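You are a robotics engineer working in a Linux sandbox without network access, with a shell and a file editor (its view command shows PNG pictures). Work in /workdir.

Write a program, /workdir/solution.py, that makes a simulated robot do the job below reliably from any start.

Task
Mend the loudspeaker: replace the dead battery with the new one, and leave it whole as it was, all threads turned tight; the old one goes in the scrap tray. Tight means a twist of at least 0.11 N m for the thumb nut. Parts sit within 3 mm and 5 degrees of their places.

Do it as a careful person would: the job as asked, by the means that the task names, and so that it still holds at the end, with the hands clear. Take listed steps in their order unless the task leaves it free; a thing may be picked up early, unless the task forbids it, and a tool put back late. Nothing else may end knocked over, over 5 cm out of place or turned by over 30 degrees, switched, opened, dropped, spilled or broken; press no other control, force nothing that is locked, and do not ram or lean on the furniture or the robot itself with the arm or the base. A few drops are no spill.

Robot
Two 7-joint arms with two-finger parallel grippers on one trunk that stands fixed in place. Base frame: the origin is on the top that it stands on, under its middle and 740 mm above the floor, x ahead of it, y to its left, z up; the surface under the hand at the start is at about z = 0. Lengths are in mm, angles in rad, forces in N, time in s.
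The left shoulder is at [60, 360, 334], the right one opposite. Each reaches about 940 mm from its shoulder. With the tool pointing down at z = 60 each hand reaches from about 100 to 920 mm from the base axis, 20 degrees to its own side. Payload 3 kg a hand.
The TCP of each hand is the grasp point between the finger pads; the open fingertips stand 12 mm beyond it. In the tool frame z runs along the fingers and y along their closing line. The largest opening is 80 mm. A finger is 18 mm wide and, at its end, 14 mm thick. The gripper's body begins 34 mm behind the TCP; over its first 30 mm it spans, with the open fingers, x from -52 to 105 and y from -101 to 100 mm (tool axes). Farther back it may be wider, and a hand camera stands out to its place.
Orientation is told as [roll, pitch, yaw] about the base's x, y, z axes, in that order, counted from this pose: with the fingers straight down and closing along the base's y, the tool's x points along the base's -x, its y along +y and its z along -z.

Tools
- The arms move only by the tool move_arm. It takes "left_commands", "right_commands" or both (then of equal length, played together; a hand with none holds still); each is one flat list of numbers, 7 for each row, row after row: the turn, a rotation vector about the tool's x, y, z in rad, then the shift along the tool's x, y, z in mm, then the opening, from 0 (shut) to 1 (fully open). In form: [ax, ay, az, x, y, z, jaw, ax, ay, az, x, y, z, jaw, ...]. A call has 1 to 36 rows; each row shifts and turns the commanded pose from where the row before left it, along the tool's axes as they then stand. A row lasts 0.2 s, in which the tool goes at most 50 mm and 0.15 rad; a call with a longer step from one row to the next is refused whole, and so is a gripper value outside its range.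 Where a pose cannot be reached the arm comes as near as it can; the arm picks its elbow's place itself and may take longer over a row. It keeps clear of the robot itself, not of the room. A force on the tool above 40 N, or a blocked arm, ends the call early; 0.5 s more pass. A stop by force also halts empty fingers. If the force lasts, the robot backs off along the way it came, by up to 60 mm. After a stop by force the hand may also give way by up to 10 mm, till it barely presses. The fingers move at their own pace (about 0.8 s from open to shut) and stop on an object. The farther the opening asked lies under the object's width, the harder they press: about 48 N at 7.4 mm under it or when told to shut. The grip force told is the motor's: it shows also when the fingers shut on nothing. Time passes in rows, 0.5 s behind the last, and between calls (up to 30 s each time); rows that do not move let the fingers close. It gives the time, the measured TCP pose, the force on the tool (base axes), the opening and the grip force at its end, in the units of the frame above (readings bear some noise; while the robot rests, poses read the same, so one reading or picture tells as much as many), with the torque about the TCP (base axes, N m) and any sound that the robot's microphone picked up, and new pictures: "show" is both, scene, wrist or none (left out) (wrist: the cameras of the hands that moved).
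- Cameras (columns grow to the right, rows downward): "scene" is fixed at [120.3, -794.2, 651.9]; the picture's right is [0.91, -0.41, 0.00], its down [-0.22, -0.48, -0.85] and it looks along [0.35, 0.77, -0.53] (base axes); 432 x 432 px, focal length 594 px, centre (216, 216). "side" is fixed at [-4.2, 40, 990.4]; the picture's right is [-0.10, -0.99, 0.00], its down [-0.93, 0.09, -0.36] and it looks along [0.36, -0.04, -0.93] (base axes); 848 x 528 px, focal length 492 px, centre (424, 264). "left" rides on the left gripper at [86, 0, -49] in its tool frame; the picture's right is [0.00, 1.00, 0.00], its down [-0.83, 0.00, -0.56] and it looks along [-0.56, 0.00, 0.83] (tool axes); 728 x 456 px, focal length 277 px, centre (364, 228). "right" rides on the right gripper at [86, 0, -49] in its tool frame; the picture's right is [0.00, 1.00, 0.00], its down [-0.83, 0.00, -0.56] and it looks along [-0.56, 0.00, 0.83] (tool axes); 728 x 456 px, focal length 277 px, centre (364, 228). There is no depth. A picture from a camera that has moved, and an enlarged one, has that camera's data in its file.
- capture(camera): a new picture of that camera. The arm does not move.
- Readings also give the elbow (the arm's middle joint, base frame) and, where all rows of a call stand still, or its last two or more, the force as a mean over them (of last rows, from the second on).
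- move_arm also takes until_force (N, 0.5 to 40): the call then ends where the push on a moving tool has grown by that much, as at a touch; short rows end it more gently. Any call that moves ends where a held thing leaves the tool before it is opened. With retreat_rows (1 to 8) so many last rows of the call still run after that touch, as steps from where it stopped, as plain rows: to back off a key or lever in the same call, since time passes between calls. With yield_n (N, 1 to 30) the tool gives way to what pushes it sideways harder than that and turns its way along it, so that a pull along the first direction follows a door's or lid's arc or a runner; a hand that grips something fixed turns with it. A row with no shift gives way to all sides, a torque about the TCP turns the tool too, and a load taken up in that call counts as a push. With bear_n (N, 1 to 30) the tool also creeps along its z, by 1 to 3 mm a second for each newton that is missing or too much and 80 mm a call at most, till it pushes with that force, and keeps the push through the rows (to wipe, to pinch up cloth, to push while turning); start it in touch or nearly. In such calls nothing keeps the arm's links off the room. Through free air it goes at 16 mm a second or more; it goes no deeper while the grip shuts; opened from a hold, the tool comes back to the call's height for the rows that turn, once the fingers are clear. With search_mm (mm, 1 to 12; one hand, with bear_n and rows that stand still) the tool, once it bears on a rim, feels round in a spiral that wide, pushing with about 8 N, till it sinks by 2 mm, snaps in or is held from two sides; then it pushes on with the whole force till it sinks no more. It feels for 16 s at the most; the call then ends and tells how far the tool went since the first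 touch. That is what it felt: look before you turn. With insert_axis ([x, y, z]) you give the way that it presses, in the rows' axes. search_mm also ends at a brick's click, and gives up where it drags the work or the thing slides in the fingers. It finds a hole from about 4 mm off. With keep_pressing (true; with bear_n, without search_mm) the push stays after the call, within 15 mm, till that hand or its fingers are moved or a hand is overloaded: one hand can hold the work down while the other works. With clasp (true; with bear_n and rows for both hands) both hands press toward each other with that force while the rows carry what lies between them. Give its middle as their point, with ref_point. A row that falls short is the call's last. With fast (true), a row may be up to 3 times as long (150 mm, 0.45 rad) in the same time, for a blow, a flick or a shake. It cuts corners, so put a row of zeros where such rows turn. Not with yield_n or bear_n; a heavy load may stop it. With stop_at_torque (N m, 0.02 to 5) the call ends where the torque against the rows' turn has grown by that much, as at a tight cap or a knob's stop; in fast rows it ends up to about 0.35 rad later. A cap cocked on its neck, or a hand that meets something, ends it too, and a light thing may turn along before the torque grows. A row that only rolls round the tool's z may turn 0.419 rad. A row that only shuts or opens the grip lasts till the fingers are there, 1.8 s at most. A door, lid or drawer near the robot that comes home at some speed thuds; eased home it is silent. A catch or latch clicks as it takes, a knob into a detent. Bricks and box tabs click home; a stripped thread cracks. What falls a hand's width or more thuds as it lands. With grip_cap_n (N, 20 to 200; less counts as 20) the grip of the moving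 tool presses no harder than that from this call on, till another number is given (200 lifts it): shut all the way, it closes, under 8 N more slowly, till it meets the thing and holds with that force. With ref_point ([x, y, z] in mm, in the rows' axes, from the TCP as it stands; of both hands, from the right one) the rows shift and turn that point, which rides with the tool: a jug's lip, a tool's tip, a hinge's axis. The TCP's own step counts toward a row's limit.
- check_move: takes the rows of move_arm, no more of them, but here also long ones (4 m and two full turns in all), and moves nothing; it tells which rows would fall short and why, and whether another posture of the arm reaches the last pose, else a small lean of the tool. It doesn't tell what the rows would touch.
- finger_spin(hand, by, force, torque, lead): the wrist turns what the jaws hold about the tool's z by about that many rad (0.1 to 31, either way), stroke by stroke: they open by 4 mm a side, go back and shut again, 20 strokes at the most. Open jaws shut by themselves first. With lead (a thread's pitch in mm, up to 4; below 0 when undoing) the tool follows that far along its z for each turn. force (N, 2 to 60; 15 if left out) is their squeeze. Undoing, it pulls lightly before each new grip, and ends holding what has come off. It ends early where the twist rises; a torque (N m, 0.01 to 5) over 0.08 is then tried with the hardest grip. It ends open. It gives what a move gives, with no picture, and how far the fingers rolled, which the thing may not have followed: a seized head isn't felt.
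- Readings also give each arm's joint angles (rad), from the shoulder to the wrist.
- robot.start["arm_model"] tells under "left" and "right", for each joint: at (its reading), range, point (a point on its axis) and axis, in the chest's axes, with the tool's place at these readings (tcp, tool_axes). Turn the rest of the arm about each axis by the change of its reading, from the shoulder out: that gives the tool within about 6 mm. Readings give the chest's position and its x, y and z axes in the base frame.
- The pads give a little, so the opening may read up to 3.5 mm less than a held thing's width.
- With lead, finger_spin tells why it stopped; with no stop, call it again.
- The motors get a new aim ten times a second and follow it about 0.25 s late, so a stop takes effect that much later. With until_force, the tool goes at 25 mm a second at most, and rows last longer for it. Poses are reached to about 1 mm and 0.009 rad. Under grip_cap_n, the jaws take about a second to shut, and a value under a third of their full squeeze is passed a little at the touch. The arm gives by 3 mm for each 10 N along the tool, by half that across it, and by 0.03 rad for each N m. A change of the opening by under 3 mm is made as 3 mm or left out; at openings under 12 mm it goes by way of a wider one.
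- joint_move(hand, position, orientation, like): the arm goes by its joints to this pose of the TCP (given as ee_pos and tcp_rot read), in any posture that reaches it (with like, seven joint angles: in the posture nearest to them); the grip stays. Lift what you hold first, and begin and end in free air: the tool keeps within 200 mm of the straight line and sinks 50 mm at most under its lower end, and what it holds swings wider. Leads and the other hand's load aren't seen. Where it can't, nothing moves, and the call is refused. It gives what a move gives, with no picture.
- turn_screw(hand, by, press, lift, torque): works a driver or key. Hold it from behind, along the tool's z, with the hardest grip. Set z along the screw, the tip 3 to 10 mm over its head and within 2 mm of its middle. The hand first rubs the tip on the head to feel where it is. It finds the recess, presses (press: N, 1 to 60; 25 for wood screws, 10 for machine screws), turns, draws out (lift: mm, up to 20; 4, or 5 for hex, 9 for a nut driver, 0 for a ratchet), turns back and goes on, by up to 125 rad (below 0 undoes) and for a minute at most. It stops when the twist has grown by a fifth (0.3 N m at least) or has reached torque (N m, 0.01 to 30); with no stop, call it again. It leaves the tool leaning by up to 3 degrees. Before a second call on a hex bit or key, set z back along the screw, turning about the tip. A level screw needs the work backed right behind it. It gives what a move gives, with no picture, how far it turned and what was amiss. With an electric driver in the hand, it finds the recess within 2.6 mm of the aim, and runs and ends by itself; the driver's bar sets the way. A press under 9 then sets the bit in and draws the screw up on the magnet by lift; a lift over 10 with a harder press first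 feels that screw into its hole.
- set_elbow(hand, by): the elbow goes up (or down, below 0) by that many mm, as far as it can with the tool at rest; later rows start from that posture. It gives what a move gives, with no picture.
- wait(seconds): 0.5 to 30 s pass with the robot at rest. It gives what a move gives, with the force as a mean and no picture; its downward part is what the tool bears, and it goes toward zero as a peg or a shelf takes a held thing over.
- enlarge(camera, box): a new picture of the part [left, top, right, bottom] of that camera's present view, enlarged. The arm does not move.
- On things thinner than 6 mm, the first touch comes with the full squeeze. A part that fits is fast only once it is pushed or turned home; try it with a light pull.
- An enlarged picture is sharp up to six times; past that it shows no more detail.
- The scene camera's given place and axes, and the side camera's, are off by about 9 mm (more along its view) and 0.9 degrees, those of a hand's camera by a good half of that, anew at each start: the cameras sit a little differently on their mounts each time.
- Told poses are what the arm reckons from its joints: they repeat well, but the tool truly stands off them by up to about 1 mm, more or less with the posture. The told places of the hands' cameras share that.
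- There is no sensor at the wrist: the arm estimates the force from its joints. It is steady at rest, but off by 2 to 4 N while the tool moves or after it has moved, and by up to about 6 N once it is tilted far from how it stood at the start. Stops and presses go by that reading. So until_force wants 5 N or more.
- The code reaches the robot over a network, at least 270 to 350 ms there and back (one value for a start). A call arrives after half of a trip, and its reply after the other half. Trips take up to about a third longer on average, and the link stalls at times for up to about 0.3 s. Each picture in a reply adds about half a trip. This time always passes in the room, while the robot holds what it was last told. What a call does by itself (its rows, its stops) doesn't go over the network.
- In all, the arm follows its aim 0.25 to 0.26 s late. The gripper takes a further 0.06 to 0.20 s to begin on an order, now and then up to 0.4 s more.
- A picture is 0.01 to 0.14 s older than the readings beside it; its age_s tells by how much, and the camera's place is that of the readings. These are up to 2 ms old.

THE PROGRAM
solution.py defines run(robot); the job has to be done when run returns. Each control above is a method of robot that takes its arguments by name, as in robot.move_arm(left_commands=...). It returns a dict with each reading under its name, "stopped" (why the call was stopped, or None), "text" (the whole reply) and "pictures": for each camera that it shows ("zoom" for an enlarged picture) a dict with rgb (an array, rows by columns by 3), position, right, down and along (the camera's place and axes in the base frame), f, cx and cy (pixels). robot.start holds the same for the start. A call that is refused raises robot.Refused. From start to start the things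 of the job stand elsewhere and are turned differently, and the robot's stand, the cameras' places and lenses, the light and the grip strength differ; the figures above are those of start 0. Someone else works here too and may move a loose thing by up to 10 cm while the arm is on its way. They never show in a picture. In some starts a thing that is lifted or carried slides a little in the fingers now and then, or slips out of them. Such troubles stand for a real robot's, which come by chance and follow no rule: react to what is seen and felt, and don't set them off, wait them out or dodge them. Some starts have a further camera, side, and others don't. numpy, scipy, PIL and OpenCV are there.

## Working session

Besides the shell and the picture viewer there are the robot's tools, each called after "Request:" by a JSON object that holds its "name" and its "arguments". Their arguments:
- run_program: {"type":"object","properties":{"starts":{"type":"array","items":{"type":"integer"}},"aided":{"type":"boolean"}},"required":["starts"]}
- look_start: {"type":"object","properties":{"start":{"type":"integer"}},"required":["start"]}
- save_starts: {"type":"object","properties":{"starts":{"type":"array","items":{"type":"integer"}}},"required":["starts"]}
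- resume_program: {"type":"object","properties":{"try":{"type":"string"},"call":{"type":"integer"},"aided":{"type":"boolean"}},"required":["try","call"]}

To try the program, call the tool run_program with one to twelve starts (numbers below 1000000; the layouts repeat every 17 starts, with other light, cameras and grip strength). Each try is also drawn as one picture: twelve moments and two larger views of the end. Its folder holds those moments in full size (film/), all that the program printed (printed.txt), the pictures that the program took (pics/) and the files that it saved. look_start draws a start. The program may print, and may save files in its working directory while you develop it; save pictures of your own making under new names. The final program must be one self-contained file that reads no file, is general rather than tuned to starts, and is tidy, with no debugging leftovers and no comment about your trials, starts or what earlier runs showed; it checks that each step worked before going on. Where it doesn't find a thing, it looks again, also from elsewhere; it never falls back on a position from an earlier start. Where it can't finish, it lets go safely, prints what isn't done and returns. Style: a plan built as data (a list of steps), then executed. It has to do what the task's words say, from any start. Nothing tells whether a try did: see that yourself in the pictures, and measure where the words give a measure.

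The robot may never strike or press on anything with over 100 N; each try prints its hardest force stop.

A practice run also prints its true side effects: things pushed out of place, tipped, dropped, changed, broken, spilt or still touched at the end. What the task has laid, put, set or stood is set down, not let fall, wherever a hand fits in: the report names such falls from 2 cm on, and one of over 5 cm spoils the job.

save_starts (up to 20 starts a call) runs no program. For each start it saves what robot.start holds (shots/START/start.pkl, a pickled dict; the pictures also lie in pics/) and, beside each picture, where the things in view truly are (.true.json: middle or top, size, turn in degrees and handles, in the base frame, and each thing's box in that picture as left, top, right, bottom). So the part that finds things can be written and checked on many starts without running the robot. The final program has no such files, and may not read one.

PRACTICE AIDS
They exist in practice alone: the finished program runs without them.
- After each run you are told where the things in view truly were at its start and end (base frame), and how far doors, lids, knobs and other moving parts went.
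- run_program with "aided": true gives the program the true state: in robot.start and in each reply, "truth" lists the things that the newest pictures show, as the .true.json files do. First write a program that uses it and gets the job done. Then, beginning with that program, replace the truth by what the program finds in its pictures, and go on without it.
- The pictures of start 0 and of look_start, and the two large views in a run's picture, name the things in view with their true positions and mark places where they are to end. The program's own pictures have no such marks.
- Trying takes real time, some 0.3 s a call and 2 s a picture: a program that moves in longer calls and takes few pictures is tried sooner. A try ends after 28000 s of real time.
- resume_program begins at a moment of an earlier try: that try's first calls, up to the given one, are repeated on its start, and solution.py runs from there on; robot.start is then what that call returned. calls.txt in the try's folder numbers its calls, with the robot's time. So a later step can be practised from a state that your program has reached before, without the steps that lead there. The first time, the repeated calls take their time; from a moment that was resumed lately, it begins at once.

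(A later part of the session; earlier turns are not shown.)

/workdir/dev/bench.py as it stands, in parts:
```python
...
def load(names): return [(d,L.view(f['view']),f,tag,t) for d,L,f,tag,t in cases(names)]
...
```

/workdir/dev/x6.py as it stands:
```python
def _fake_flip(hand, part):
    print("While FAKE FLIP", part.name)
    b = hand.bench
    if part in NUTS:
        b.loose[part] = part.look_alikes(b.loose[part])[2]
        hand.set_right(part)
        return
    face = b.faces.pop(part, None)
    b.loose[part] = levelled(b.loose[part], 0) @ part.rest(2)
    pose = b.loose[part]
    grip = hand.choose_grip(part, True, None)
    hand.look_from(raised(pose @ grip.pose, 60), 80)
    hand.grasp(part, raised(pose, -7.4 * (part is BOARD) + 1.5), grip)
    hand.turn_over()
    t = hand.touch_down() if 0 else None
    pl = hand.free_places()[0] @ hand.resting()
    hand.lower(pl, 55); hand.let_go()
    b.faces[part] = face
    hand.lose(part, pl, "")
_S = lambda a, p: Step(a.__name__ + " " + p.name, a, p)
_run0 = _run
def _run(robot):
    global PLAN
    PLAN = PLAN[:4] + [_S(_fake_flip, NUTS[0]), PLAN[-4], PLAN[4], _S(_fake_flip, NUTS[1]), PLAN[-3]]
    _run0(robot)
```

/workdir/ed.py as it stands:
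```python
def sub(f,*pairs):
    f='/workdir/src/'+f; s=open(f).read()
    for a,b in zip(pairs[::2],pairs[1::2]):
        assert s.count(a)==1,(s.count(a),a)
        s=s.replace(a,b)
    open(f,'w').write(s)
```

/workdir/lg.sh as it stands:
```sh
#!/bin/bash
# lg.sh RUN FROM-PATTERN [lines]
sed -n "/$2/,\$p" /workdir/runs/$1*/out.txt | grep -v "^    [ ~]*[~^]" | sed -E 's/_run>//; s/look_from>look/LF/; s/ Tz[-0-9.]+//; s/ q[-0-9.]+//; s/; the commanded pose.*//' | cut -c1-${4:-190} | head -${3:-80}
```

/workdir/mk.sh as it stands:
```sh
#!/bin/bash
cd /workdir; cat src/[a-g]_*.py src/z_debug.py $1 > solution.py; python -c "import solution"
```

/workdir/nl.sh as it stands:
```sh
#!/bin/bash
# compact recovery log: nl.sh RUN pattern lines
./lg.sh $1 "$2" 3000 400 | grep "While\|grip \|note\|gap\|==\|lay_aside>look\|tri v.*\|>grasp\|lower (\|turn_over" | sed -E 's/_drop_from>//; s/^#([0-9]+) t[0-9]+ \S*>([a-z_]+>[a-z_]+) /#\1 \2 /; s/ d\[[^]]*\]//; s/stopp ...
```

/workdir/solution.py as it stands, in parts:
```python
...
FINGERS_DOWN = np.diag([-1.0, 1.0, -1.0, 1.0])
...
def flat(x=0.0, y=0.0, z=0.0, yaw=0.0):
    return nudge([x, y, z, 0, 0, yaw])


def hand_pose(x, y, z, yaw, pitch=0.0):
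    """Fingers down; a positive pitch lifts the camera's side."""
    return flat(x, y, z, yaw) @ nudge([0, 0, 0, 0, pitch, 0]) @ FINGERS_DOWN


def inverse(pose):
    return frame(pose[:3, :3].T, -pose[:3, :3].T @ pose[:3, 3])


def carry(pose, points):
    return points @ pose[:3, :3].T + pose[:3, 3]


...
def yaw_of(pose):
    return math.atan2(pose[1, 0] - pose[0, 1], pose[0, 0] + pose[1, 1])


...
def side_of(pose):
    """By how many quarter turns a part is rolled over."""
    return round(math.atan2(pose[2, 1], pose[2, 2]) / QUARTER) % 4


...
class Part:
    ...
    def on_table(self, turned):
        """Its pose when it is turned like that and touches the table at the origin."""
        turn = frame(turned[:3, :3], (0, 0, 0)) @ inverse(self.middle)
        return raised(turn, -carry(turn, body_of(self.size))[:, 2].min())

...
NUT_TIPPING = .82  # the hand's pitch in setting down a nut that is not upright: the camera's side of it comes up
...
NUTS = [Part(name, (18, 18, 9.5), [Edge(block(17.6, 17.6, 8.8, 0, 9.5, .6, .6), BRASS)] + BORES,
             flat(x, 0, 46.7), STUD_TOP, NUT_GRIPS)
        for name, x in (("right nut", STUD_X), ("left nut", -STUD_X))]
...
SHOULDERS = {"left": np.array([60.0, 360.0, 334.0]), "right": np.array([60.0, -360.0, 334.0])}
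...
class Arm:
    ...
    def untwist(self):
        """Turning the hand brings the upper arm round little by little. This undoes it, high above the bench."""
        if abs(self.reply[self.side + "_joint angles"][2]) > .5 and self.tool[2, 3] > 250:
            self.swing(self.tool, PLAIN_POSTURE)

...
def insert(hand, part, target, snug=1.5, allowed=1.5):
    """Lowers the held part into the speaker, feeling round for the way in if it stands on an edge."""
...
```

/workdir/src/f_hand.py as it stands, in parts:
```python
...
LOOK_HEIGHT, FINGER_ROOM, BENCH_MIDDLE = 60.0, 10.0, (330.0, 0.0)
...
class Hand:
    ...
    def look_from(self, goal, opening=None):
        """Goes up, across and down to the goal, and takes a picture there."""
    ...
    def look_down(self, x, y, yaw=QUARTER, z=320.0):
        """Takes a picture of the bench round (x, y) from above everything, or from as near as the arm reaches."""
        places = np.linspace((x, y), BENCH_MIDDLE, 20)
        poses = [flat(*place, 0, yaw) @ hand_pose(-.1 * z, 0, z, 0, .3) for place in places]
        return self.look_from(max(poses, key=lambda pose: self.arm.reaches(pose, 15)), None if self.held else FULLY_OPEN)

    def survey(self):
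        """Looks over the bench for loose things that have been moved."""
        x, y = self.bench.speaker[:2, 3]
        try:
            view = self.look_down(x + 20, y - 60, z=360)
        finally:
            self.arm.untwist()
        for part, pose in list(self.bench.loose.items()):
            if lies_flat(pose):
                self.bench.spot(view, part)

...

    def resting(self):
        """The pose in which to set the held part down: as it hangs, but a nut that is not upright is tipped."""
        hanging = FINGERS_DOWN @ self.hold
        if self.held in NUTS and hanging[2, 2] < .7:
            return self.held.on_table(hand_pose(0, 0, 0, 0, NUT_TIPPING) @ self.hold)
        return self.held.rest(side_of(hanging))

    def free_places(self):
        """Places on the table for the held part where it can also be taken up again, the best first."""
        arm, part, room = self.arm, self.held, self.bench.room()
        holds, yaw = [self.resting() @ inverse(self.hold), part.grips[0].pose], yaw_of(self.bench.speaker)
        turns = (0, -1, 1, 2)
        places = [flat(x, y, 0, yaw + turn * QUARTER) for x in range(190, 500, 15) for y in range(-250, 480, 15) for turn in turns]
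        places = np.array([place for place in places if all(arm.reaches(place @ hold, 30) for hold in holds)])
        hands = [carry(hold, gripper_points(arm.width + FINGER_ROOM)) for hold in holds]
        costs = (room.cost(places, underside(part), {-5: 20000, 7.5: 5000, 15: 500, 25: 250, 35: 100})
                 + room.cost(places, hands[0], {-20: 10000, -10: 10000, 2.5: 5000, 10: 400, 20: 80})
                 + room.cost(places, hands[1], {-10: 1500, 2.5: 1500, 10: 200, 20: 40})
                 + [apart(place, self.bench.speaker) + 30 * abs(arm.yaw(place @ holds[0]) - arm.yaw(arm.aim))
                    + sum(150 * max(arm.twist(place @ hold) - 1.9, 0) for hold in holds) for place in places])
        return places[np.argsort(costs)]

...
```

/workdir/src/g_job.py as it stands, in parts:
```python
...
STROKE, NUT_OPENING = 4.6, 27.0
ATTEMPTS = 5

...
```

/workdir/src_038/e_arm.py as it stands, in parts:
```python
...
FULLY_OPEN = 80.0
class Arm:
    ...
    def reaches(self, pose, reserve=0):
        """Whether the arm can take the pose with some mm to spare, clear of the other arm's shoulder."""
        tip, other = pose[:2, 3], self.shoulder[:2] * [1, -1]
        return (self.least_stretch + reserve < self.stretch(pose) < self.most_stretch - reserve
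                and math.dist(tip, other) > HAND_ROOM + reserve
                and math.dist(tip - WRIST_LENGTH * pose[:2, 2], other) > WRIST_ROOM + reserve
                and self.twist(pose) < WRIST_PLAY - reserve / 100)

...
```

```bash
cd /workdir; cp -r src src_039; python - <<'E'
from ed import sub
sub('f_hand.py',
'''    def resting(self):
        """The pose in which to set the held part down: as it hangs, but a nut that is not upright is tipped."""
        hanging = FINGERS_DOWN @ self.hold
        if self.held in NUTS and hanging[2, 2] < .7:
            return self.held.on_table(hand_pose(0, 0, 0, 0, NUT_TIPPING) @ self.hold)
        return self.held.rest(side_of(hanging))
''',
'''    def tips(self):
        """Whether the hand holds a nut that it can bring nearer to upright by leaning."""
        return self.held in NUTS and self.hold[2, 2] > -.7 and self.hold[0, 2] > .3

    def resting(self):
        """The pose in which to set the held part down: tipped, or else as it hangs."""
        if self.tips():
            return self.held.on_table(hand_pose(0, 0, 0, 0, NUT_TIPPING) @ self.hold)
        return self.held.rest(side_of(FINGERS_DOWN @ self.hold))

    def next_grip(self):
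        """The hand's pose in taking the held part up again from where it will rest."""
        if self.tips():
            return hand_pose(0, 0, 15, 0)
        rest = self.resting()
        return rest @ next(grip.pose for grip in self.held.grips if grip.side == side_of(rest) and grip.suits)
''',
'''        holds, yaw = [self.resting() @ inverse(self.hold), part.grips[0].pose], yaw_of(self.bench.speaker)
''',
'''        holds, yaw = [self.resting() @ inverse(self.hold), self.next_grip()], yaw_of(self.bench.speaker)
''',
'''        places = np.linspace((x, y), BENCH_MIDDLE, 20)
        poses = [flat(*place, 0, yaw) @ hand_pose(-.1 * z, 0, z, 0, .3) for place in places]
''',
'''        self.arm.untwist()
        places = np.linspace((x, y), BENCH_MIDDLE, 20)
        poses = [flat(*place, 0, yaw) @ hand_pose(-.1 * z, 0, z, 0, .3) for place in places]
''')
sub('g_job.py','ATTEMPTS = 5','ATTEMPTS = 8')
E
./build.sh; python - <<'E'
import solution as S
for p in [S.COVER,S.NUTS[0],S.PLATE,S.BOARD,S.NEW_CELL]:
    print(p.name,[sum(g.side==s and g.suits for g in p.grips) for s in range(4)])
E
ls runs | tail -5; ./nl.sh 039_start74 "FAKE" 90
```

```text
1526 solution.py
cover [1, np.int64(16), np.int64(16), np.int64(16)]
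right nut [12, 2, 12, 2]
driver plate [1, np.int64(12), np.int64(12), np.int64(12)]
board [1, np.int64(12), np.int64(12), np.int64(12)]
new battery [3, np.int64(8), np.int64(8), np.int64(8)]
038_start72
038_start73
039_start74
039_start75
039_start78
While FAKE FLIP right nut
     grip 33 2 True
     grip 33 2 True
#55 set_right>grasp (357.3 -162.1 16.6 | 149 t24.3) F[0.1, -0.8, -1.2] w27
#56 grasp>look (357.2 -162.1 16.6 | 149 t24.2) F[0.1, -0.6, -1.2] w16.5
#58 touch_down>lower (178.1 125 15.4 | 179.9 t46.9) F[-0.3, -0.6, 1] w16.5 TOUCH
     gap 0.2
#60 lay_aside>look (178.5 124.5 75.6 | 179.9 t46.9) F[-0.4, -2.2, -1.6] w26.6
     tri v24 right nut ['(186.2 123.4 10 | 88.7 t84.3) a0.58'] TRUE [<268, 188, 51 y-90 t0>, <186, 124, 9 y92 t90>]
     tri v27 right nut ['(185.9 123.5 8.4 | 76 t87.4) a0.96'] TRUE [<186, 124, 9 y92 t90>]
     note right nut (181.2 123.5 8.2 | -104 t87.4)
     grip 71 3 False
     grip 71 3 False
#68 set_right>grasp (185.3 125.1 14.4 | 90.5 t3.8) F[1, -0.7, -1.6] w19.4
#69 grasp>look (185.2 125 14.4 | 90.5 t3.8) F[1.1, -0.6, -1.7] w9.1
#71 touch_down>lower (184.7 125.8 14.8 | -179.9 t46.9) F[0.2, -1.3, -0.5] w9.1 TOUCH
#72 touch_down>lower (184.5 125.5 14.8 | -179.9 t46.9) F[0.1, -1.1, -1.7] w9.1 TOUCH
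     gap 3.7
#75 lay_aside>look (184.3 125 75.1 | -179.9 t46.9) F[-0.1, -0.7, -0.1] w19.2
     tri v35 right nut ['(191.3 126.5 9.5 | -0.9 t89) a0.76', '(230.8 -35.4 12.6 | -169.9 t88.4) a0.36', '(220.9 -126.8 61.2 | 89.7 t87) a0.19'] TRUE [<268, 188, 51 y-90 
     tri v38 right nut ['(191.4 126.6 7.9 | -170.2 t90.2) a1.00'] TRUE [<191, 127, 9 y-177 t90>]
     note right nut (191.6 121.9 7.9 | 9.8 t90.2)
     grip 70 3 False
     grip 70 3 False
#83 set_right>grasp (192.7 125.8 15 | 1.9 t9.1) F[-0.2, -0.9, -0.1] w19.4
#84 grasp>look (192.5 125.7 15 | 1.9 t9.1) F[-0.2, -0.8, -0.1] w9.1
#88 touch_down>lower (347.7 -158.6 52.6 | 0.1 t46.8) F[-1.2, 1.4, -0.9] w9.1 TOUCH
#89 touch_down>lower (347.5 -159.3 14.9 | 0.3 t47.2) F[-1.4, 0.7, 1.1] w9.1 TOUCH
#90 touch_down>lower (347.3 -159.1 14.9 | 0.3 t47.2) F[-1.9, 0.6, 1] w9.1 TOUCH
     gap 3.4
#93 lay_aside>look (347.5 -159.3 74.2 | 0.3 t47.1) F[-1.7, -1.5, -0.5] w19.2
     tri v46 right nut ['(343.3 -159.5 9.6 | 169.9 t90.4) a0.73', '(283.7 -160 13.9 | 4.7 t92.9) a0.47'] TRUE [<268, 188, 51 y-90 t0>, <344, -159, 9 y-179 t90>]
     tri v49 right nut ['(343.7 -159.5 8.5 | 173.3 t88.6) a1.00'] TRUE [<344, -159, 9 y-179 t90>]
     note right nut (343.7 -164.3 8.4 | -6.7 t88.6)
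     grip 71 3 False
     grip 71 3 False
#101 set_right>grasp (343.2 -159.3 15.2 | -179.6 t10) F[-0.9, -2.2, 0.2] w20
#102 grasp>look (343.2 -159.3 15.2 | -179.6 t10) F[-0.8, -2.3, 0.1] w9.3
While trying to _fake_flip right nut: no place was free for the right nut.
#109 touch_down>lower (346.3 -159.5 15 | 0 t47) F[0.7, -1, -0.1] w9.3 TOUCH
#110 touch_down>lower (346.4 -159.7 15 | 0 t47) F[0.4, -1, -0.6] w9.3 TOUCH
     gap 3.3
#113 t402 lay_aside>look (346.2 -160.3 74.7 | -0.1 t46.9) F[0.2, -1.2, 0] w19.4
     tri v57 right nut ['(342.6 -159.7 7.8 | 40.2 t128.1) a0.36', '(283.2 -159.7 11.5 | 175.7 t86.1) a0.46'] TRUE [<268, 188, 51 y-90 t0>, <343, -160, 9 y0 t90>]
     tri v60 right nut ['(342.7 -160.9 8.8 | 167.8 t91.4) a0.91'] TRUE [<343, -160, 9 y0 t90>]
     note right nut (342.7 -156.1 8.6 | -168.4 t88.6)
While FAKE FLIP right nut
     grip 54 1 False
     grip 54 1 False
#123 set_right>grasp (340.9 -160 14.6 | 180 t5.5) F[-1.2, -1.7, -0.3] w19
#124 grasp>look (340.8 -160 14.6 | -179.6 t5.5) F[-1.3, -1.7, -0.5] w9.3
#126 touch_down>lower (183.1 125.5 14.8 | -179.9 t47) F[0.4, -1.6, -0.4] w9.3 TOUCH
#127 touch_down>lower (183.1 125.6 14.8 | -179.9 t47) F[0.5, -1.5, -0.7] w9.3 TOUCH
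     gap 4.4
#130 lay_aside>look (183.6 125.2 74.7 | -179.9 t47) F[1, -1, -2.1] w19.4
     tri v69 right nut ['(191.3 125.7 9.6 | 7 t88.7) a0.72', '(227.7 -36.1 11 | 46.9 t87.6) a0.34', '(221.6 -128.7 59.8 | 96.4 t89) a0.19'] TRUE [<268, 188, 51 y-90 t0>, 
     tri v72 right nut ['(191.5 125.4 8.5 | 157.5 t91.3) a0.85'] TRUE [<191, 126, 9 y0 t90>]
     note right nut (191.3 120.7 8.6 | 157.5 t91.3)
     grip 54 1 False
     grip 54 1 False
#138 set_right>grasp (189.1 126.1 13.9 | -179.7 t4.1) F[-0.8, -1.1, -1.1] w19.8
#139 grasp>look (188.9 126.1 14.2 | -179.7 t4.1) F[-0.8, -1, -0.6] w9.1
While trying to _fake_flip right nut: the right nut slipped out of the fingers.
     tri v78 right nut ['(176.5 125.2 10 | -4.7 t89) a0.73', '(228.8 -35.5 16.2 | 48.7 t96.1) a0.48'] TRUE [<268, 188, 51 y-90 t0>, <176, 125, 9 y0 t90>]
     tri v81 right nut ['(176.4 125 8.2 | 165.8 t89.8) a0.89'] TRUE [<176, 125, 9 y0 t90>]
     note right nut (176.4 120.3 8.2 | 165.8 t89.8)
     grip 57 1 False
     grip 57 1 False
#149 set_right>grasp (175 124.9 14.4 | -0.1 t2.6) F[0, -1.1, 0] w19.5
#150 grasp>look (175.3 125.9 14.6 | -0.1 t2.6) F[0, -1.3, 0.4] w9.1
#153 touch_down>lower (186.9 124.6 14.8 | 179.7 t46.9) F[-1.9, -2, -0.3] w9.1 TOUCH
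     gap -0.1
#155 lay_aside>look (187.4 124.7 74.6 | 179.7 t46.9) F[-0.4, -0.1, -2.1] w19.2
     tri v88 right nut ['(192.2 125.3 8 | 4.7 t88.6) a0.75', '(221 -126.2 60.6 | 86.9 t86.9) a0.21'] TRUE [<268, 188, 51 y-90 t0>, <192, 125, 9 y-180 t90>]
     tri v91 right nut ['(192.5 124.2 8.6 | -1.7 t88.8) a0.99'] TRUE [<192, 125, 9 y-180 t90>]
     note right nut (192.5 129 8.5 | -1.7 t88.8)
     grip 24 1 True
     grip 24 1 True
#163 set_right>grasp (192.7 124.5 18.1 | 90 t1.9) F[-1.2, -0.4, -1.1] w27
#164 grasp>look (192.6 124.4 18 | 90 t1.9) F[-1.2, -0.5, -1.1] w16.6
#166 touch_down>lower (182.3 125.4 16 | 179.7 t46.8) F[1, -1, -0.9] w16.6 TOUCH
     gap 0.5
#168 lay_aside>look (182.6 124.8 75.7 | 179.7 t46.8) F[-0.7, -1.7, -1.6] w26.6
     tri v98 right nut ['(183.8 125.7 5.3 | 1 t8.4) a0.50', '(221.5 -128.2 60.4 | 89.7 t82.1) a0.23'] TRUE [<268, 188, 51 y-90 t0>, <184, 126, 5 y-90 t0>]
     tri v101 right nut ['(184 125.4 4.6 | -5.2 t0.2) a1.00'] TRUE [<184, 126, 5 y-90 t0>]
     note right nut (184 125.4 0 | 174.8 t0)
While FAKE FLIP right nut
     grip 41 2 True
     grip 41 2 True
#176 set_right>grasp (181.4 124.7 75.9 | 24.7 t23.9) F[1.3, -0.7, -0.2] w27.8 the arm was blocked (arm near the robot's body)
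```

```bash
cd /workdir; python - <<'E'
from ed import sub
sub('f_hand.py',
'''        self.arm.untwist()
        places = np.linspace((x, y), BENCH_MIDDLE, 20)
        poses = [flat(*place, 0, yaw) @ hand_pose(-.1 * z, 0, z, 0, .3) for place in places]
        return self.look_from(max(poses, key=lambda pose: self.arm.reaches(pose, 15)), None if self.held else FULLY_OPEN)
''',
'''        places = np.linspace((x, y), BENCH_MIDDLE, 20)
        poses = [flat(*place, 0, yaw) @ hand_pose(-.1 * z, 0, z, 0, .3) for place in places]
        try:
            return self.look_from(max(poses, key=lambda pose: self.arm.reaches(pose, 15)), FULLY_OPEN)
        finally:
            self.arm.untwist()
''',
'''        try:
            view = self.look_down(x + 20, y - 60, z=360)
        finally:
            self.arm.untwist()
''',
'''        view = self.look_down(x + 20, y - 60, z=360)
''')
E
grep -n "look_down" src/*.py; ./mk.sh dev/x6.py
```

```text
src/f_hand.py:135:    def look_down(self, x, y, yaw=QUARTER, z=320.0):
src/f_hand.py:147:        view = self.look_down(x + 20, y - 60, z=360)
src/f_hand.py:157:            if lies_flat(last) and self.bench.spot(self.look_down(x + dx, y + dy, yaw), part):
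src/f_hand.py:192:            views = [self.look_down(x + dx, y + dy * spread, yaw) for dx, dy in ((0, 0), (-30, 90), (50, -90))]
src/g_job.py:19:        view = hand.look_down(x, y, yaw, 380)
src/g_job.py:37:    views = [hand.look_down(x, y - 40, 0, 380), hand.look_from(hand_pose(x + 200, y - 100, 380, math.pi)), overview]
```

Request:
{"name": "run_program", "arguments": {"starts": [74,75,78], "aided": true}}

```text
start 74: the program ran to its end; ended at 1502 s after 365 calls; force stops 0; side effects: none; picture: runs/040_start74/film.png
truly, at the start (base frame, mm): new battery middle [353.0, 155.0, 5.0], turned 175.0 degrees; grille cover middle [268.0, 130.0, 40.0], turned -90.0 degrees; scrap tray top [258.0, -97.0, 4.0], turned -104.0 degrees; leaflet middle [535.0, 141.0, 133.0], turned -93.0 degrees; power bank sleeve middle [418.0, -325.0, 41.0], turned -90.0 degrees; speaker back shell middle [268.0, 130.0, 28.0], turned -90.0 degrees; scrap tray middle [258.0, -97.0, 12.0], turned 76.0 degrees
truly, at the end (base frame, mm): new battery middle [353.0, 155.0, 5.0], turned 175.0 degrees; amplifier board middle [268.0, 130.0, 33.0], turned -90.0 degrees; driver plate middle [268.0, 130.0, 39.0], turned -90.0 degrees; thumb nut middle [268.0, 188.0, 51.0], turned -103.0 degrees; thumb nut middle [268.0, 72.0, 51.0], turned 14.0 degrees; grille cover middle [295.0, 351.0, 21.0], turned -90.0 degrees; scrap tray top [258.0, -97.0, 4.0], turned -104.0 degrees; speaker back shell middle [268.0, 130.0, 28.0], turned -90.0 degrees; leaflet middle [535.0, 141.0, 133.0], turned -93.0 degrees; scrap tray middle [258.0, -97.0, 12.0], turned 76.0 degrees
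While FAKE FLIP right nut
While trying to screw the right nut tight: the right nut did not go into its place.
While trying to screw the right nut tight: a pose was out of reach.
While FAKE FLIP left nut
While trying to screw the left nut tight: the left nut did not go into its place.
The loudspeaker is mended. cpu 162

start 75: the program ran to its end; ended at 292 s after 89 calls; force stops 0; side effects: none; picture: runs/040_start75/film.png
truly, at the start (base frame, mm): new battery middle [355.0, 7.0, 5.0], turned 64.0 degrees; grille cover middle [268.0, 80.0, 40.0], turned -90.0 degrees; scrap tray top [324.0, -130.0, 4.0], turned -106.0 degrees; leaflet middle [513.0, 119.0, 133.0], turned -93.0 degrees; scrap tray middle [324.0, -130.0, 12.0], turned 74.0 degrees; power bank sleeve middle [418.0, -375.0, 41.0], turned -90.0 degrees; speaker back shell middle [268.0, 80.0, 28.0], turned -90.0 degrees
truly, at the end (base frame, mm): new battery middle [355.0, 7.0, 5.0], turned 64.0 degrees; amplifier board middle [268.0, 81.0, 34.0], turned -90.0 degrees; driver plate middle [268.0, 80.0, 39.0], turned -90.0 degrees; thumb nut middle [268.0, 138.0, 51.0], turned -90.0 degrees; thumb nut middle [224.0, -54.0, 9.0], turned -179.0 degrees; grille cover middle [295.0, 292.0, 21.0], turned -90.0 degrees; dead battery middle [268.0, 81.0, 23.0], turned -89.0 degrees; scrap tray top [324.0, -130.0, 4.0], turned -106.0 degrees; scrap tray middle [324.0, -130.0, 12.0], turned 74.0 degrees; speaker back shell middle [268.0, 80.0, 28.0], turned -90.0 degrees; round cell middle [208.0, -330.0, 36.0], turned -90.0 degrees; leaflet middle [513.0, 119.0, 133.0], turned -93.0 degrees; power bank sleeve middle [418.0, -375.0, 41.0], turned -90.0 degrees; upper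 cell spacer middle [353.0, -440.0, 12.0], turned -90.0 degrees
While FAKE FLIP right nut
While trying to _fake_flip right nut: a pose was out of reach.
While trying to _fake_flip right nut: a pose was out of reach.
While trying to _fake_flip right nut: a pose was out of reach.
While trying to _fake_flip right nut: a pose was out of reach.
While trying to _fake_flip right nut: a pose was out of reach.
While trying to _fake_flip right nut: a pose was out of reach.
While trying to _fake_flip right nut: a pose was out of reach.
While trying to _fake_flip right nut: a pose was out of reach.
Not done: _fake_flip right nut; screw the right nut tight; unscrew the left nut; _fake_flip left nut; screw the left nut tight. cpu 14

start 78: the program ran to its end; ended at 1332 s after 329 calls; force stops 0; side effects: none; picture: runs/040_start78/film.png
truly, at the start (base frame, mm): new battery middle [425.0, 267.0, 5.0], turned -113.0 degrees; grille cover middle [318.0, 230.0, 40.0], turned -90.0 degrees; scrap tray top [400.0, -23.0, 4.0], turned -170.0 degrees; leaflet middle [601.0, 309.0, 133.0], turned -92.0 degrees; scrap tray middle [400.0, -23.0, 12.0], turned 10.0 degrees; speaker back shell middle [318.0, 230.0, 28.0], turned -90.0 degrees; power bank sleeve middle [468.0, -225.0, 41.0], turned -90.0 degrees
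truly, at the end (base frame, mm): new battery middle [425.0, 267.0, 5.0], turned -113.0 degrees; amplifier board middle [318.0, 230.0, 33.0], turned -90.0 degrees; driver plate middle [318.0, 230.0, 39.0], turned -90.0 degrees; thumb nut middle [318.0, 288.0, 51.0], turned 28.0 degrees; thumb nut middle [318.0, 172.0, 51.0], turned -31.0 degrees; grille cover middle [206.0, 171.0, 21.0], turned -90.0 degrees; dead battery middle [318.0, 230.0, 23.0], turned -90.0 degrees; scrap tray top [400.0, -23.0, 4.0], turned -170.0 degrees; speaker back shell middle [318.0, 230.0, 28.0], turned -90.0 degrees; leaflet middle [601.0, 309.0, 133.0], turned -92.0 degrees; scrap tray middle [400.0, -23.0, 12.0], turned 10.0 degrees
While FAKE FLIP right nut
While trying to screw the right nut tight: the right nut did not go into its place.
While FAKE FLIP left nut
While trying to screw the left nut tight: the left nut did not go into its place.
The loudspeaker is mended. cpu 138
```

```bash
cd /workdir; ./lg.sh 040_start75 "FAKE" 50 260; echo; ./lg.sh 040_start74 "FAKE" 3000 300 | grep -B4 -A1 "out of reach\." | head -30
```

```text
While FAKE FLIP right nut
     grip 34 2 True
#55 t192 _fake_flip>set_right>inspect>LF (416.4 -206.0 76.2 | -150.0 t24.2) d[-0.3, -0.9, -0.3] F[0.4, -0.5, 1.0] w79.9
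     fit v20 right nut (414.5 -206.4 9.5 | -107.3 t180.0) -> (414.0 -206.1 9.5 | 135.6 t180.0) a1.00 TRUE [414.0, -206.0] 27.0 0 z0.0
     grip 34 2 True
#56 t196 _fake_flip>set_right>grasp (415.6 -206.0 16.1 | -150.0 t24.2) d[-0.6, -1.2, -0.4] F[0.2, 0.2, 0.8] w27.8
#57 t198 _fake_flip>set_right>grasp>look (415.9 -205.8 16.5 | -150.0 t24.2) d[-0.3, -1.0, 0.0] F[0.1, 0.6, 1.5] w16.3
     fit v21 right nut (414.0 -206.1 9.5 | 135.6 t180.0) -> (415.5 -205.7 9.5 | -155.6 t180.0) a0.51 TRUE [415.0, -207.0] 28.0 1 z0.0
     fit v21 right nut (415.5 -205.7 9.5 | -155.6 t180.0) -> (415.4 -205.8 9.5 | -114.6 t180.0) a0.51 TRUE [415.0, -207.0] 28.0 1 z0.0
#58 t206 _fake_flip>set_right>lay_aside>touch_down>lower>LF (189.1 -44.7 69.3 | 90.2 t47.1) d[-0.6, -0.7, 0.1] F[-0.5, 1.1, -0.2] w16.3
     fit v22 right nut (189.4 -51.2 66.7 | -59.7 t108.7) -> (189.6 -51.1 66.9 | -59.7 t108.7) a0.57 TRUE [189.0, -54.0] -94.0 71 z53.0
     fit v22 right nut (189.4 -51.2 66.7 | -59.7 t108.7) -> (189.4 -51.2 66.7 | -59.7 t108.7) a0.61 TRUE [189.0, -54.0] -94.0 71 z53.0
#59 t210 _fake_flip>set_right>lay_aside>touch_down>lower (189.8 -44.0 22.8 | 89.7 t47.1) d[0.1, -0.0, 13.6] F[-1.0, 0.3, 1.4] w16.3 stopped in row 16: TOUCH
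#60 t212 _fake_flip>set_right>lay_aside>touch_down>lower (189.5 -43.7 20.6 | 89.2 t46.4) d[-0.2, 0.3, 11.4] F[0.3, 1.0, 3.1] w16.3 stopped in row 5: TOUCH
#61 t214 _fake_flip>set_right>lay_aside>touch_down>lower (189.8 -43.2 18.4 | 88.5 t45.8) d[0.1, 0.8, 9.2] F[-1.3, 1.1, 2.5] w16.3 stopped in row 5: TOUCH
#62 t216 _fake_flip>set_right>lay_aside>touch_down>lower (189.5 -42.5 16.8 | 87.8 t45.3) d[-0.2, 1.5, 7.6] F[-2.5, -0.3, 3.2] w16.3 stopped in row 4: TOUCH
#63 t217 _fake_flip>set_right>lay_aside>touch_down>lower (189.7 -42.7 16.8 | 87.9 t45.4) d[0.0, 1.3, 7.6] F[-3.0, -1.0, 3.1] w16.3 stopped in row 3: TOUCH
#64 t218 _fake_flip>set_right>lay_aside>touch_down>lower>look (189.7 -43.0 17.2 | 88.2 t45.6) d[0.0, 1.0, 0.4] F[-3.1, -0.9, 4.9] w16.3
     fit v23 right nut (190.0 -49.5 14.4 | -57.2 t110.3) -> (190.2 -49.3 14.5 | -57.2 t110.2) a0.58 TRUE [189.0, -53.0] -101.0 69 z0.0
     fit v23 right nut (190.0 -49.5 14.4 | -57.2 t110.3) -> (190.0 -49.5 14.4 | -57.2 t110.3) a0.58 TRUE [189.0, -53.0] -101.0 69 z0.0
     gap 2.9
#65 t220 _fake_flip>set_right>lay_aside>let_go (189.7 -43.1 17.4 | 88.2 t45.7) d[0.0, 0.9, 0.2] F[-2.9, -0.2, 2.9] w26.3
#66 t222 _fake_flip>set_right>lay_aside>look (187.5 -44.5 77.0 | 88.5 t45.8) d[-2.2, -0.5, -0.2] F[-2.0, 0.7, 1.3] w26.3
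#67 t226 _fake_flip>set_right>lay_aside>locate>look_down>LF (290.2 -89.4 322.3 | 89.2 t16.2) d[-9.8, -6.9, 2.3] F[-1.2, -0.6, 0.3] w79.5
#68 t229 _fake_flip>set_right>lay_aside>locate>look_down>LF (269.8 7.6 320.6 | 89.8 t16.6) d[-0.2, 0.1, 0.6] F[0.0, -0.3, 1.3] w79.5
#69 t232 _fake_flip>set_right>lay_aside>locate>look_down>LF (348.6 -173.1 320.3 | 89.7 t17.0) d[-1.4, -0.6, 0.3] F[0.1, 0.6, 0.5] w79.5
     tri v25 right nut ['(187.1 -49.9 9.3 | 174.1 t92.0) a0.72', '(350.6 -358.9 63.6 | -174.7 t101.8) a0.67', '(300.3 -68.7 20.5 | 3.6 t94.8) a0.33'] TRUE [([268.0, 138.0, 51.0], -90.0, 0, [47.0, 56.0]), ([187.0, -49.0, 9.0], 180.0, 90, [-3.0, 20.0])]
#70 t239 _fake_flip>set_right>lay_aside>locate>look_round>LF (189.0 -48.3 99.1 | 89.6 t0.3) d[1.9, 1.6, -0.2] F[0.3, -0.2, 0.2] w79.5
#71 t244 _fake_flip>set_right>lay_aside>locate>look_round>LF (187.4 -49.2 98.6 | -150.5 t0.5) d[0.3, 0.7, -0.7] F[1.2, 0.6, 2.3] w79.5
#72 t252 _fake_flip>set_right>lay_aside>locate>look_round>LF (187.6 -49.7 98.8 | -30.0 t0.5) d[0.5, 0.2, -0.5] F[0.7, 0.2, -0.1] w79.5
     tri v28 right nut ['(187.1 -49.9 8.2 | -161.7 t90.0) a0.84'] TRUE [([268.0, 138.0, 51.0], -90.0, 0, [47.0, 56.0]), ([187.0, -49.0, 9.0], 180.0, 90, [-3.0, 20.0])]
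     note right nut (187.1 -45.2 8.2 | -19.9 t90.0)
     grip 54 1 False
#73 t258 _fake_flip>set_right>inspect>LF (189.7 -49.7 74.7 | -1.0 t1.9) d[0.5, 0.3, 0.2] F[1.8, -0.3, 0.8] w79.5
     fit v31 right nut (187.1 -45.2 8.2 | -19.9 t90.0) -> (186.9 -45.5 8.2 | -20.0 t90.0) a1.00 TRUE [187.0, -49.0] 180.0 90 z-3.0
     grip 54 1 False
#74 t263 _fake_flip>set_right>grasp (189.3 -50.1 14.2 | -1.0 t2.0) d[0.3, 0.2, -0.3] F[1.2, -0.6, 0.7] w20.0
#75 t265 _fake_flip>set_right>grasp>look (189.3 -50.0 14.1 | -1.0 t2.0) d[0.3, 0.3, -0.4] F[1.2, -0.4, 0.5] w9.2
     fit v32 right nut (186.9 -45.5 8.2 | -20.0 t90.0) -> (185.9 -45.9 8.2 | -21.1 t90.0) a0.80 TRUE [187.0, -49.0] 180.0 90 z-3.0
     fit v32 right nut (185.9 -45.9 8.2 | -21.1 t90.0) -> (185.9 -45.9 8.9 | -21.1 t90.0) a0.79 TRUE [187.0, -49.0] 180.0 90 z-3.0
#76 t269 _fake_flip>set_right>lay_aside>touch_down>lower>LF (221.3 -53.6 70.3 | 0.6 t17.3) d[-0.2, 0.7, -0.4] F[1.2, 0.3, -1.4] w9.2
     fit v33 right nut (219.7 -49.6 64.2 | -0.2 t89.9) -> (219.6 -49.6 64.4 | -0.2 t89.9) a0.74 TRUE [220.0, -53.0] -180.0 90 z52.0
     fit v33 right nut (219.7 -49.6 64.2 | -0.2 t89.9) -> (219.7 -49.6 64.2 | -0.2 t89.9) a0.72 TRUE [220.0, -53.0] -180.0 90 z52.0
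#77 t275 _fake_flip>set_right>lay_aside>touch_down>lower (222.3 -54.7 15.0 | 1.0 t17.0) d[0.8, -0.4, 4.3] F[0.3, 0.7, -0.7] w9.2 stopped in row 21: TOUCH
     gap -0.7
#78 t276 _fake_flip>set_right>lay_aside>let_go (222.3 -54.7 15.0 | 1.0 t17.0) d[0.8, -0.4, -0.0] F[0.6, 0.6, -0.9] w19.2
#79 t278 _fake_flip>set_right>lay_aside>look (222.1 -54.4 75.2 | 0.9 t17.2) d[0.6, -0.1, 0.2] F[-0.5, 0.4, -0.4] w19.2
#80 t279 _fake_flip>set_right>lay_aside>locate>look_down>LF (222.6 -54.3 99.1 | 0.8 t17.2) d[-77.4, 28.0, -220.9] F[0.8, 0.5, -0.4] w19.2 right hand out of reach, approached as far as the arm can: row 2 (row 2: joint 1 at its end (1 is at the shoulder); short 
While trying to _fake_flip right nut: a pose was out of reach.
#81 t281 survey>look_down>LF (222.8 -54.3 100.0 | 0.8 t17.3) d[-65.6, -37.6, -260.0] F[0.5, 1.1, -0.4] w79.5 right hand out of reach, approached as far as the arm can: row 1 (row 1: joint 1 at its end (1 is at the shoulder); short by 15.0 mm and 0.0 rad)

#110 t418 recover>set_right>inspect>LF (353.6 -145.3 76.3 | 56.7 t24.3) d[0.2, 0.7, -0.0] F[-0.3, -1.4, -0.9] w80.0
     fit v61 right nut (354.7 -143.9 9.4 | 123.7 t179.8) -> (354.6 -144.5 9.4 | 124.0 t179.8) a1.00
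     grip 36 2 True
#111 t422 recover>set_right>grasp (353.7 -146.3 37.2 | 57.1 t24.3) d[0.4, 0.3, 20.9] F[-0.6, -1.5, -1.0] w27.2 right hand out of reach, approached as far as the arm can: row 12 (row 12: joint 6 at its end (1 is at the shoulder); short by 6.0 mm and 0.0 rad)
While trying to screw the right nut tight: a pose was out of reach.
#112 t430 survey>look_down>LF (287.4 35.7 355.7 | 89.9 t17.4) d[-0.2, 1.9, -4.3] F[-1.2, -0.5, -0.3] w79.8
```

```bash
cd /workdir; python - <<'E'
import pickle, numpy as np, sys
sys.path.insert(0,'.')
import solution as S
L=pickle.load(open('runs/040_start75/log.pkl','rb'))
for m in L['moves']:
    if 52<=m[0]<=84: print(m[0], m[1][-30:], m[3][:3,3].round(0), np.round(m[4],2))
st=pickle.load(open('shots/0/start.pkl','rb'))
for j in st['arm_model']['right']['joints'] if 'joints' in st['arm_model']['right'] else st['arm_model']['right']: print(j)
print(st['arm_model']['right'])
E
grep -A3 "^#80 " runs/040_start75/out.txt | cut -c1-700; grep "^#8[0-2] " runs/040_start75/calls.txt | cut -c1-300; tail -3 runs/040_start75/calls.txt | cut -c1-600
```

```text
52 _run>remove>lay_aside>look [ 413. -206.   74.] [-0.4   0.21  0.7   2.74 -0.51  0.28 -1.81]
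53 urvey>look_down>look_from>look [288. -17. 360.] [-0.33 -0.81  1.12  2.23  0.46  1.53 -1.06]
54 survey>look_down>untwist>swing [288. -17. 360.] [ 0.96 -0.28  0.09  2.26 -0.13  1.41 -0.49]
55 t_right>inspect>look_from>look [ 416. -206.   76.] [ 1.09  0.32 -0.63  2.46  0.2   0.85 -3.39]
56 run>_fake_flip>set_right>grasp [ 416. -206.   16.] [ 1.01  0.5  -0.52  2.42  0.34  0.74 -3.48]
57 fake_flip>set_right>grasp>look [ 416. -206.   16.] [ 1.01  0.5  -0.52  2.42  0.34  0.74 -3.48]
58 ouch_down>lower>look_from>look [189. -45.  69.] [ 1.18  0.39  0.1   2.34 -0.26  1.23 -0.09]
59 ght>lay_aside>touch_down>lower [190. -44.  23.] [ 1.18  0.52  0.1   2.3  -0.28  1.14 -0.06]
60 ght>lay_aside>touch_down>lower [190. -44.  21.] [ 1.18  0.52  0.1   2.31 -0.29  1.12 -0.04]
61 ght>lay_aside>touch_down>lower [190. -43.  18.] [ 1.18  0.52  0.09  2.32 -0.29  1.1  -0.02]
62 ght>lay_aside>touch_down>lower [190. -42.  17.] [ 1.18  0.52  0.09  2.32 -0.3   1.09 -0.  ]
63 ght>lay_aside>touch_down>lower [190. -43.  17.] [ 1.18  0.52  0.09  2.32 -0.3   1.09  0.  ]
64 ay_aside>touch_down>lower>look [190. -43.  17.] [ 1.18  0.52  0.09  2.32 -0.3   1.1  -0.  ]
65 lip>set_right>lay_aside>let_go [190. -43.  17.] [ 1.18  0.52  0.09  2.32 -0.3   1.1  -0.01]
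66 _flip>set_right>lay_aside>look [188. -44.  77.] [ 1.17  0.36  0.12  2.36 -0.26  1.22 -0.05]
67 ocate>look_down>look_from>look [290. -89. 322.] [ 1.03 -0.45 -0.06  2.53 -0.21  1.29 -0.5 ]
68 ocate>look_down>look_from>look [270.   8. 321.] [ 1.08 -0.21  0.03  2.3  -0.13  1.31 -0.41]
69 ocate>look_down>look_from>look [ 349. -173.  320.] [ 0.91 -0.52 -0.2   2.58 -0.33  1.29 -0.69]
70 cate>look_round>look_from>look [189. -48.  99.] [ 1.17 -0.05  0.    2.92 -0.02  0.27 -0.37]
71 cate>look_round>look_from>look [187. -49.  99.] [ 1.26 -0.05 -0.09  2.93 -0.04  0.26 -2.44]
72 cate>look_round>look_from>look [188. -50.  99.] [ 0.9  -0.06  0.3   2.93  0.04  0.26  1.68]
73 t_right>inspect>look_from>look [190. -50.  75.] [0.94 0.06 0.24 2.9  0.1  0.2  1.1 ]
74 run>_fake_flip>set_right>grasp [189. -50.  14.] [ 1.04  0.32  0.1   2.85 -0.02 -0.01  1.18]
75 fake_flip>set_right>grasp>look [189. -50.  14.] [ 1.04  0.32  0.1   2.85 -0.02 -0.01  1.18]
76 ouch_down>lower>look_from>look [221. -54.  70.] [ 2.21  0.23 -1.14  2.86 -0.91  0.07  1.99]
77 ght>lay_aside>touch_down>lower [222. -55.  15.] [ 2.02  0.54 -0.87  2.83 -0.68 -0.2   1.91]
78 lip>set_right>lay_aside>let_go [222. -55.  15.] [ 2.02  0.54 -0.87  2.83 -0.68 -0.2   1.91]
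79 _flip>set_right>lay_aside>look [222. -54.  75.] [ 2.42  0.27 -1.28  2.91 -0.57  0.03  1.72]
80 ocate>look_down>look_from>look [223. -54.  99.] [ 2.85  0.19 -1.73  2.92 -0.62  0.14  1.72]
81 urvey>look_down>look_from>look [223. -54. 100.] [ 2.86  0.19 -1.75  2.92 -0.62  0.14  1.72]
82 urvey>look_down>look_from>look [223. -54. 100.] [ 2.86  0.19 -1.75  2.92 -0.62  0.14  1.72]
83 urvey>look_down>look_from>look [224. -54. 100.] [ 2.85  0.19 -1.74  2.92 -0.62  0.14  1.72]
84 urvey>look_down>look_from>look [224. -53. 100.] [ 2.85  0.19 -1.74  2.92 -0.62  0.14  1.72]
at
range
point
axis
slides
tcp
tool_axes
{'at': [0.07051, -0.04835, 0.03805, 2.26788, 0.00227, 0.92153, 0.10664], 'range': [[-2.86234, 2.86234], [-1.72788, 1.72788], [-2.86234, 2.86234], [0.10472, 3.03687], [-2.86234, 2.86234], [-0.57596, 3.12414], [-3.64774, 2.07694]], 'point': [[60.0, -360.0, 0.0], [60.0, -360.0, 0.0], [44.8, -361.1, 315.7], [126.7, -352.1, 319.6], [480.5, -313.9, 153.3], [480.5, -313.9, 153.3], [568.0, -304.5, 46.4]], 'axis': [[0.0, 0.0, 1.0], [-0.0704, 0.9975, 0.0], [-0.0482, -0.0034, 0.9988], [-0.1083, 0.9941, -0.0018], [0.7922, 0.0852, -0.6043], [-0.1069, 0.9943, 0.0], [0.0005, 0.0, -1.0]], 'slides': [False, False, False, False, False, False, False], 'tcp': [568.0, -304.5, -53.6], 'tool_axes': [[-1.0, -0.0004, -0.0005], [-0.0004, 1.0, 0.0], [0.0005, 0.0, -1.0]]}
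#80 t279 _run>_fake_flip>set_right>lay_aside>locate>look_down>look_from>look (222.6 -54.3 99.1 | 0.8 t17.2) d[-77.4, 28.0, -220.9] F[0.8, 0.5, -0.4] Tz-0.10 w19.2 q-1.7 right hand out of reach, approached as far as the arm can: row 2 (row 2: joint 1 at its end (1 is at the shoulder); short by 12.0 mm and 0.0 rad)
While trying to _fake_flip right nut: a pose was out of reach.
#81 t281 _run>survey>look_down>look_from>look (222.8 -54.3 100.0 | 0.8 t17.3) d[-65.6, -37.6, -260.0] F[0.5, 1.1, -0.4] Tz-0.09 w79.5 q-1.7 right hand out of reach, approached as far as the arm can: row 1 (row 1: joint 1 at its end (1 is at the shoulder); short by 15.0 mm and 0.0 rad)
While trying to _fake_flip right nut: a pose was out of reach.
87 289.1 s move_arm
88 290.6 s move_arm
89 291.8 s move_arm
```

```bash
cd /workdir; cat > dev/t_bend.py <<'E'
import pickle, numpy as np, sys, glob, math
sys.path.insert(0,'.')
import solution as S
sh=S.SHOULDERS['right']
def bend(pose):
    x,y,z=S.carry(S.inverse(pose),sh); out,up=math.hypot(x,y)-88,z+207; d=math.hypot(out,up)
    return math.atan2(up,out)-math.acos(min((d*d+392.8**2-326.6**2)/(2*392.8*d),1))+1.359
R=[]
for f in sorted(glob.glob('runs/03[0-9]_*/log.pkl')+glob.glob('runs/02[5-9]_*/log.pkl')+glob.glob('runs/04*/log.pkl')):
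    L=pickle.load(open(f,'rb'))
    r=[(m[4][5],bend(m[3]),m[4][2],m[4][4],m[1][-40:]) for m in L['moves'][4:] if 'turn_over' not in m[1]]
    if not r: continue
    k=min(r); R+=[x[:4] for x in r]
    print(f[5:-8],'min q6 %.2f pred %.2f'%k[:2],k[4],'max|q3| %.2f'%max(abs(x[2]) for x in r))
R=np.array(R); print(np.percentile(R[:,0]-R[:,1],[0,1,10,50,90,99,100]))
E
python dev/t_bend.py
```

```text
025_start35 min q6 0.32 pred 0.31 remove>take_out>grasp>look max|q3| 1.31
025_start36 min q6 0.04 pred 0.02 fit>bring>fetch>grasp>look max|q3| 1.17
025_start37 min q6 0.03 pred 0.02 screw_on>bring>fetch>grasp>look max|q3| 1.35
025_start39 min q6 0.07 pred 0.07 scrap>fetch>grasp max|q3| 1.60
025_start41 min q6 -0.06 pred -0.06 screw_on>bring>fetch>grasp max|q3| 1.15
025_start43 min q6 -0.05 pred -0.08 fit>bring>fetch>grasp max|q3| 1.36
025_start45 min q6 0.02 pred -0.00 fit>bring>fetch>grasp max|q3| 0.99
025_start47 min q6 -0.09 pred -0.09 screw_on>bring>fetch>grasp>look max|q3| 1.33
026_start41 min q6 0.23 pred 0.22 _run>flip>grasp max|q3| 0.67
027_start41 min q6 0.46 pred 0.46 _run>map_bench>look max|q3| 0.67
028_start37 min q6 -0.10 pred -0.10 _run>flip>lay_aside>let_go max|q3| 1.13
029_start37 min q6 0.16 pred 0.02 _run>remove>lay_aside>lower max|q3| 1.33
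030_start37 min q6 -0.29 pred -0.23 _run>flip>lay_aside>touch_down>lower max|q3| 1.28
030_start42 min q6 -0.04 pred -0.17 ay_aside>touch_down>lower>look_from>look max|q3| 1.07
030_start44 min q6 -0.16 pred -0.16 _run>flip>lay_aside>touch_down>lower max|q3| 2.49
031_start51 min q6 0.06 pred 0.06 scrap>let_go max|q3| 2.63
031_start52 min q6 -0.04 pred -0.04 screw_on>bring>fetch>grasp>look max|q3| 1.12
031_start53 min q6 -0.08 pred -0.08 screw_on>bring>fetch>grasp>look max|q3| 1.17
031_start54 min q6 0.03 pred 0.03 screw_on>bring>fetch>grasp>look max|q3| 1.33
031_start55 min q6 -0.02 pred -0.03 scrap>let_go max|q3| 1.25
031_start56 min q6 0.24 pred 0.20 remove>lay_aside>let_go max|q3| 1.00
031_start57 min q6 0.01 pred -0.02 scrap>let_go max|q3| 1.26
031_start58 min q6 -0.07 pred -0.06 screw_on>bring>fetch>grasp>look max|q3| 1.15
031_start59 min q6 -0.04 pred -0.04 screw_on>bring>fetch>grasp>look max|q3| 1.02
031_start60 min q6 -0.05 pred -0.05 fit>bring>fetch>grasp>look max|q3| 1.34
031_start61 min q6 0.04 pred 0.04 remove>lay_aside>touch_down>lower max|q3| 0.77
031_start62 min q6 0.02 pred 0.01 scrap>let_go max|q3| 1.37
033_start53 min q6 0.03 pred 0.02 fit>bring>fetch>grasp>look max|q3| 0.83
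033_start56 min q6 0.03 pred 0.02 fit>bring>fetch>grasp max|q3| 0.75
033_start58 min q6 -0.01 pred -0.04 remove>lay_aside>let_go max|q3| 1.11
033_start61 min q6 0.04 pred 0.03 remove>lay_aside>let_go max|q3| 0.70
033_start63 min q6 0.04 pred -0.01 scrap>let_go max|q3| 1.07
033_start64 min q6 -0.05 pred -0.05 fit>bring>fetch>grasp>look max|q3| 1.23
033_start65 min q6 -0.06 pred -0.06 scrap>let_go max|q3| 2.86
033_start66 min q6 -0.03 pred -0.04 scrap>let_go max|q3| 0.77
033_start67 min q6 0.28 pred 0.28 remove>lay_aside>let_go max|q3| 1.06
033_start84 min q6 0.28 pred 0.28 remove>lay_aside>touch_down>lower max|q3| 1.79
034_start58 min q6 -0.02 pred -0.03 remove>lay_aside>touch_down>lower max|q3| 1.13
034_start61 min q6 0.06 pred 0.06 remove>lay_aside>let_go max|q3| 0.95
034_start63 min q6 0.06 pred 0.00 scrap>lower max|q3| 2.14
034_start67 min q6 0.14 pred 0.14 scrap>let_go max|q3| 1.75
034_start84 min q6 0.16 pred 0.15 scrap>let_go max|q3| 1.80
035_start67 min q6 1.60 pred 2.15 _run>swing max|q3| 1.00
036_start17 min q6 1.40 pred 1.38 _run>swing max|q3| 0.01
036_start67 min q6 1.40 pred 1.38 _run>swing max|q3| 0.02
037_start67 min q6 0.22 pred 0.14 _run>remove>lay_aside>touch_down>lower max|q3| 0.74
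037_start68 min q6 0.25 pred 0.25 _run>remove>unscrew>stroke max|q3| 0.81
037_start69 min q6 -0.01 pred -0.01 _run>remove>lay_aside>touch_down>lower max|q3| 1.08
037_start70 min q6 0.29 pred 0.29 _run>remove>lay_aside>let_go max|q3| 0.73
037_start71 min q6 0.20 pred 0.20 remove>inspect>_drop_from>look_from>look max|q3| 1.34
037_start72 min q6 0.18 pred -0.12 _run>recover>set_right>lay_aside>look max|q3| 1.37
038_start67 min q6 0.15 pred 0.15 _run>scrap>let_go max|q3| 0.81
038_start68 min q6 0.05 pred 0.05 _run>scrap>let_go max|q3| 2.59
038_start70 min q6 0.07 pred 0.02 _run>fit>bring>fetch>grasp max|q3| 0.76
038_start71 min q6 0.04 pred 0.02 _run>screw_on>bring>fetch>grasp>look max|q3| 1.33
038_start72 min q6 -0.01 pred -0.02 _run>scrap>lower max|q3| 0.86
038_start73 min q6 0.17 pred 0.16 rap>lower>_drop_from>look_from>look>look max|q3| 1.54
039_start74 min q6 -0.57 pred -0.54 _run>_fake_flip>set_right>grasp max|q3| 2.45
039_start75 min q6 -0.04 pred -0.05 _run>screw_on>bring>fetch>grasp max|q3| 1.13
039_start78 min q6 -0.56 pred -0.54 _run>_fake_flip>set_right>grasp max|q3| 2.04
040_start74 min q6 -0.57 pred -0.57 _run>recover>set_right>grasp max|q3| 2.45
040_start75 min q6 -0.20 pred -0.19 un>_fake_flip>set_right>lay_aside>let_go max|q3| 1.75
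040_start78 min q6 -0.21 pred -0.21 un>_fake_flip>set_right>lay_aside>let_go max|q3| 1.18
[-5.44414340e-01 -1.27985270e-03  8.71876354e-04  1.32364524e-02
  1.58416652e-01  5.54248076e-01  1.92666752e+00]
```

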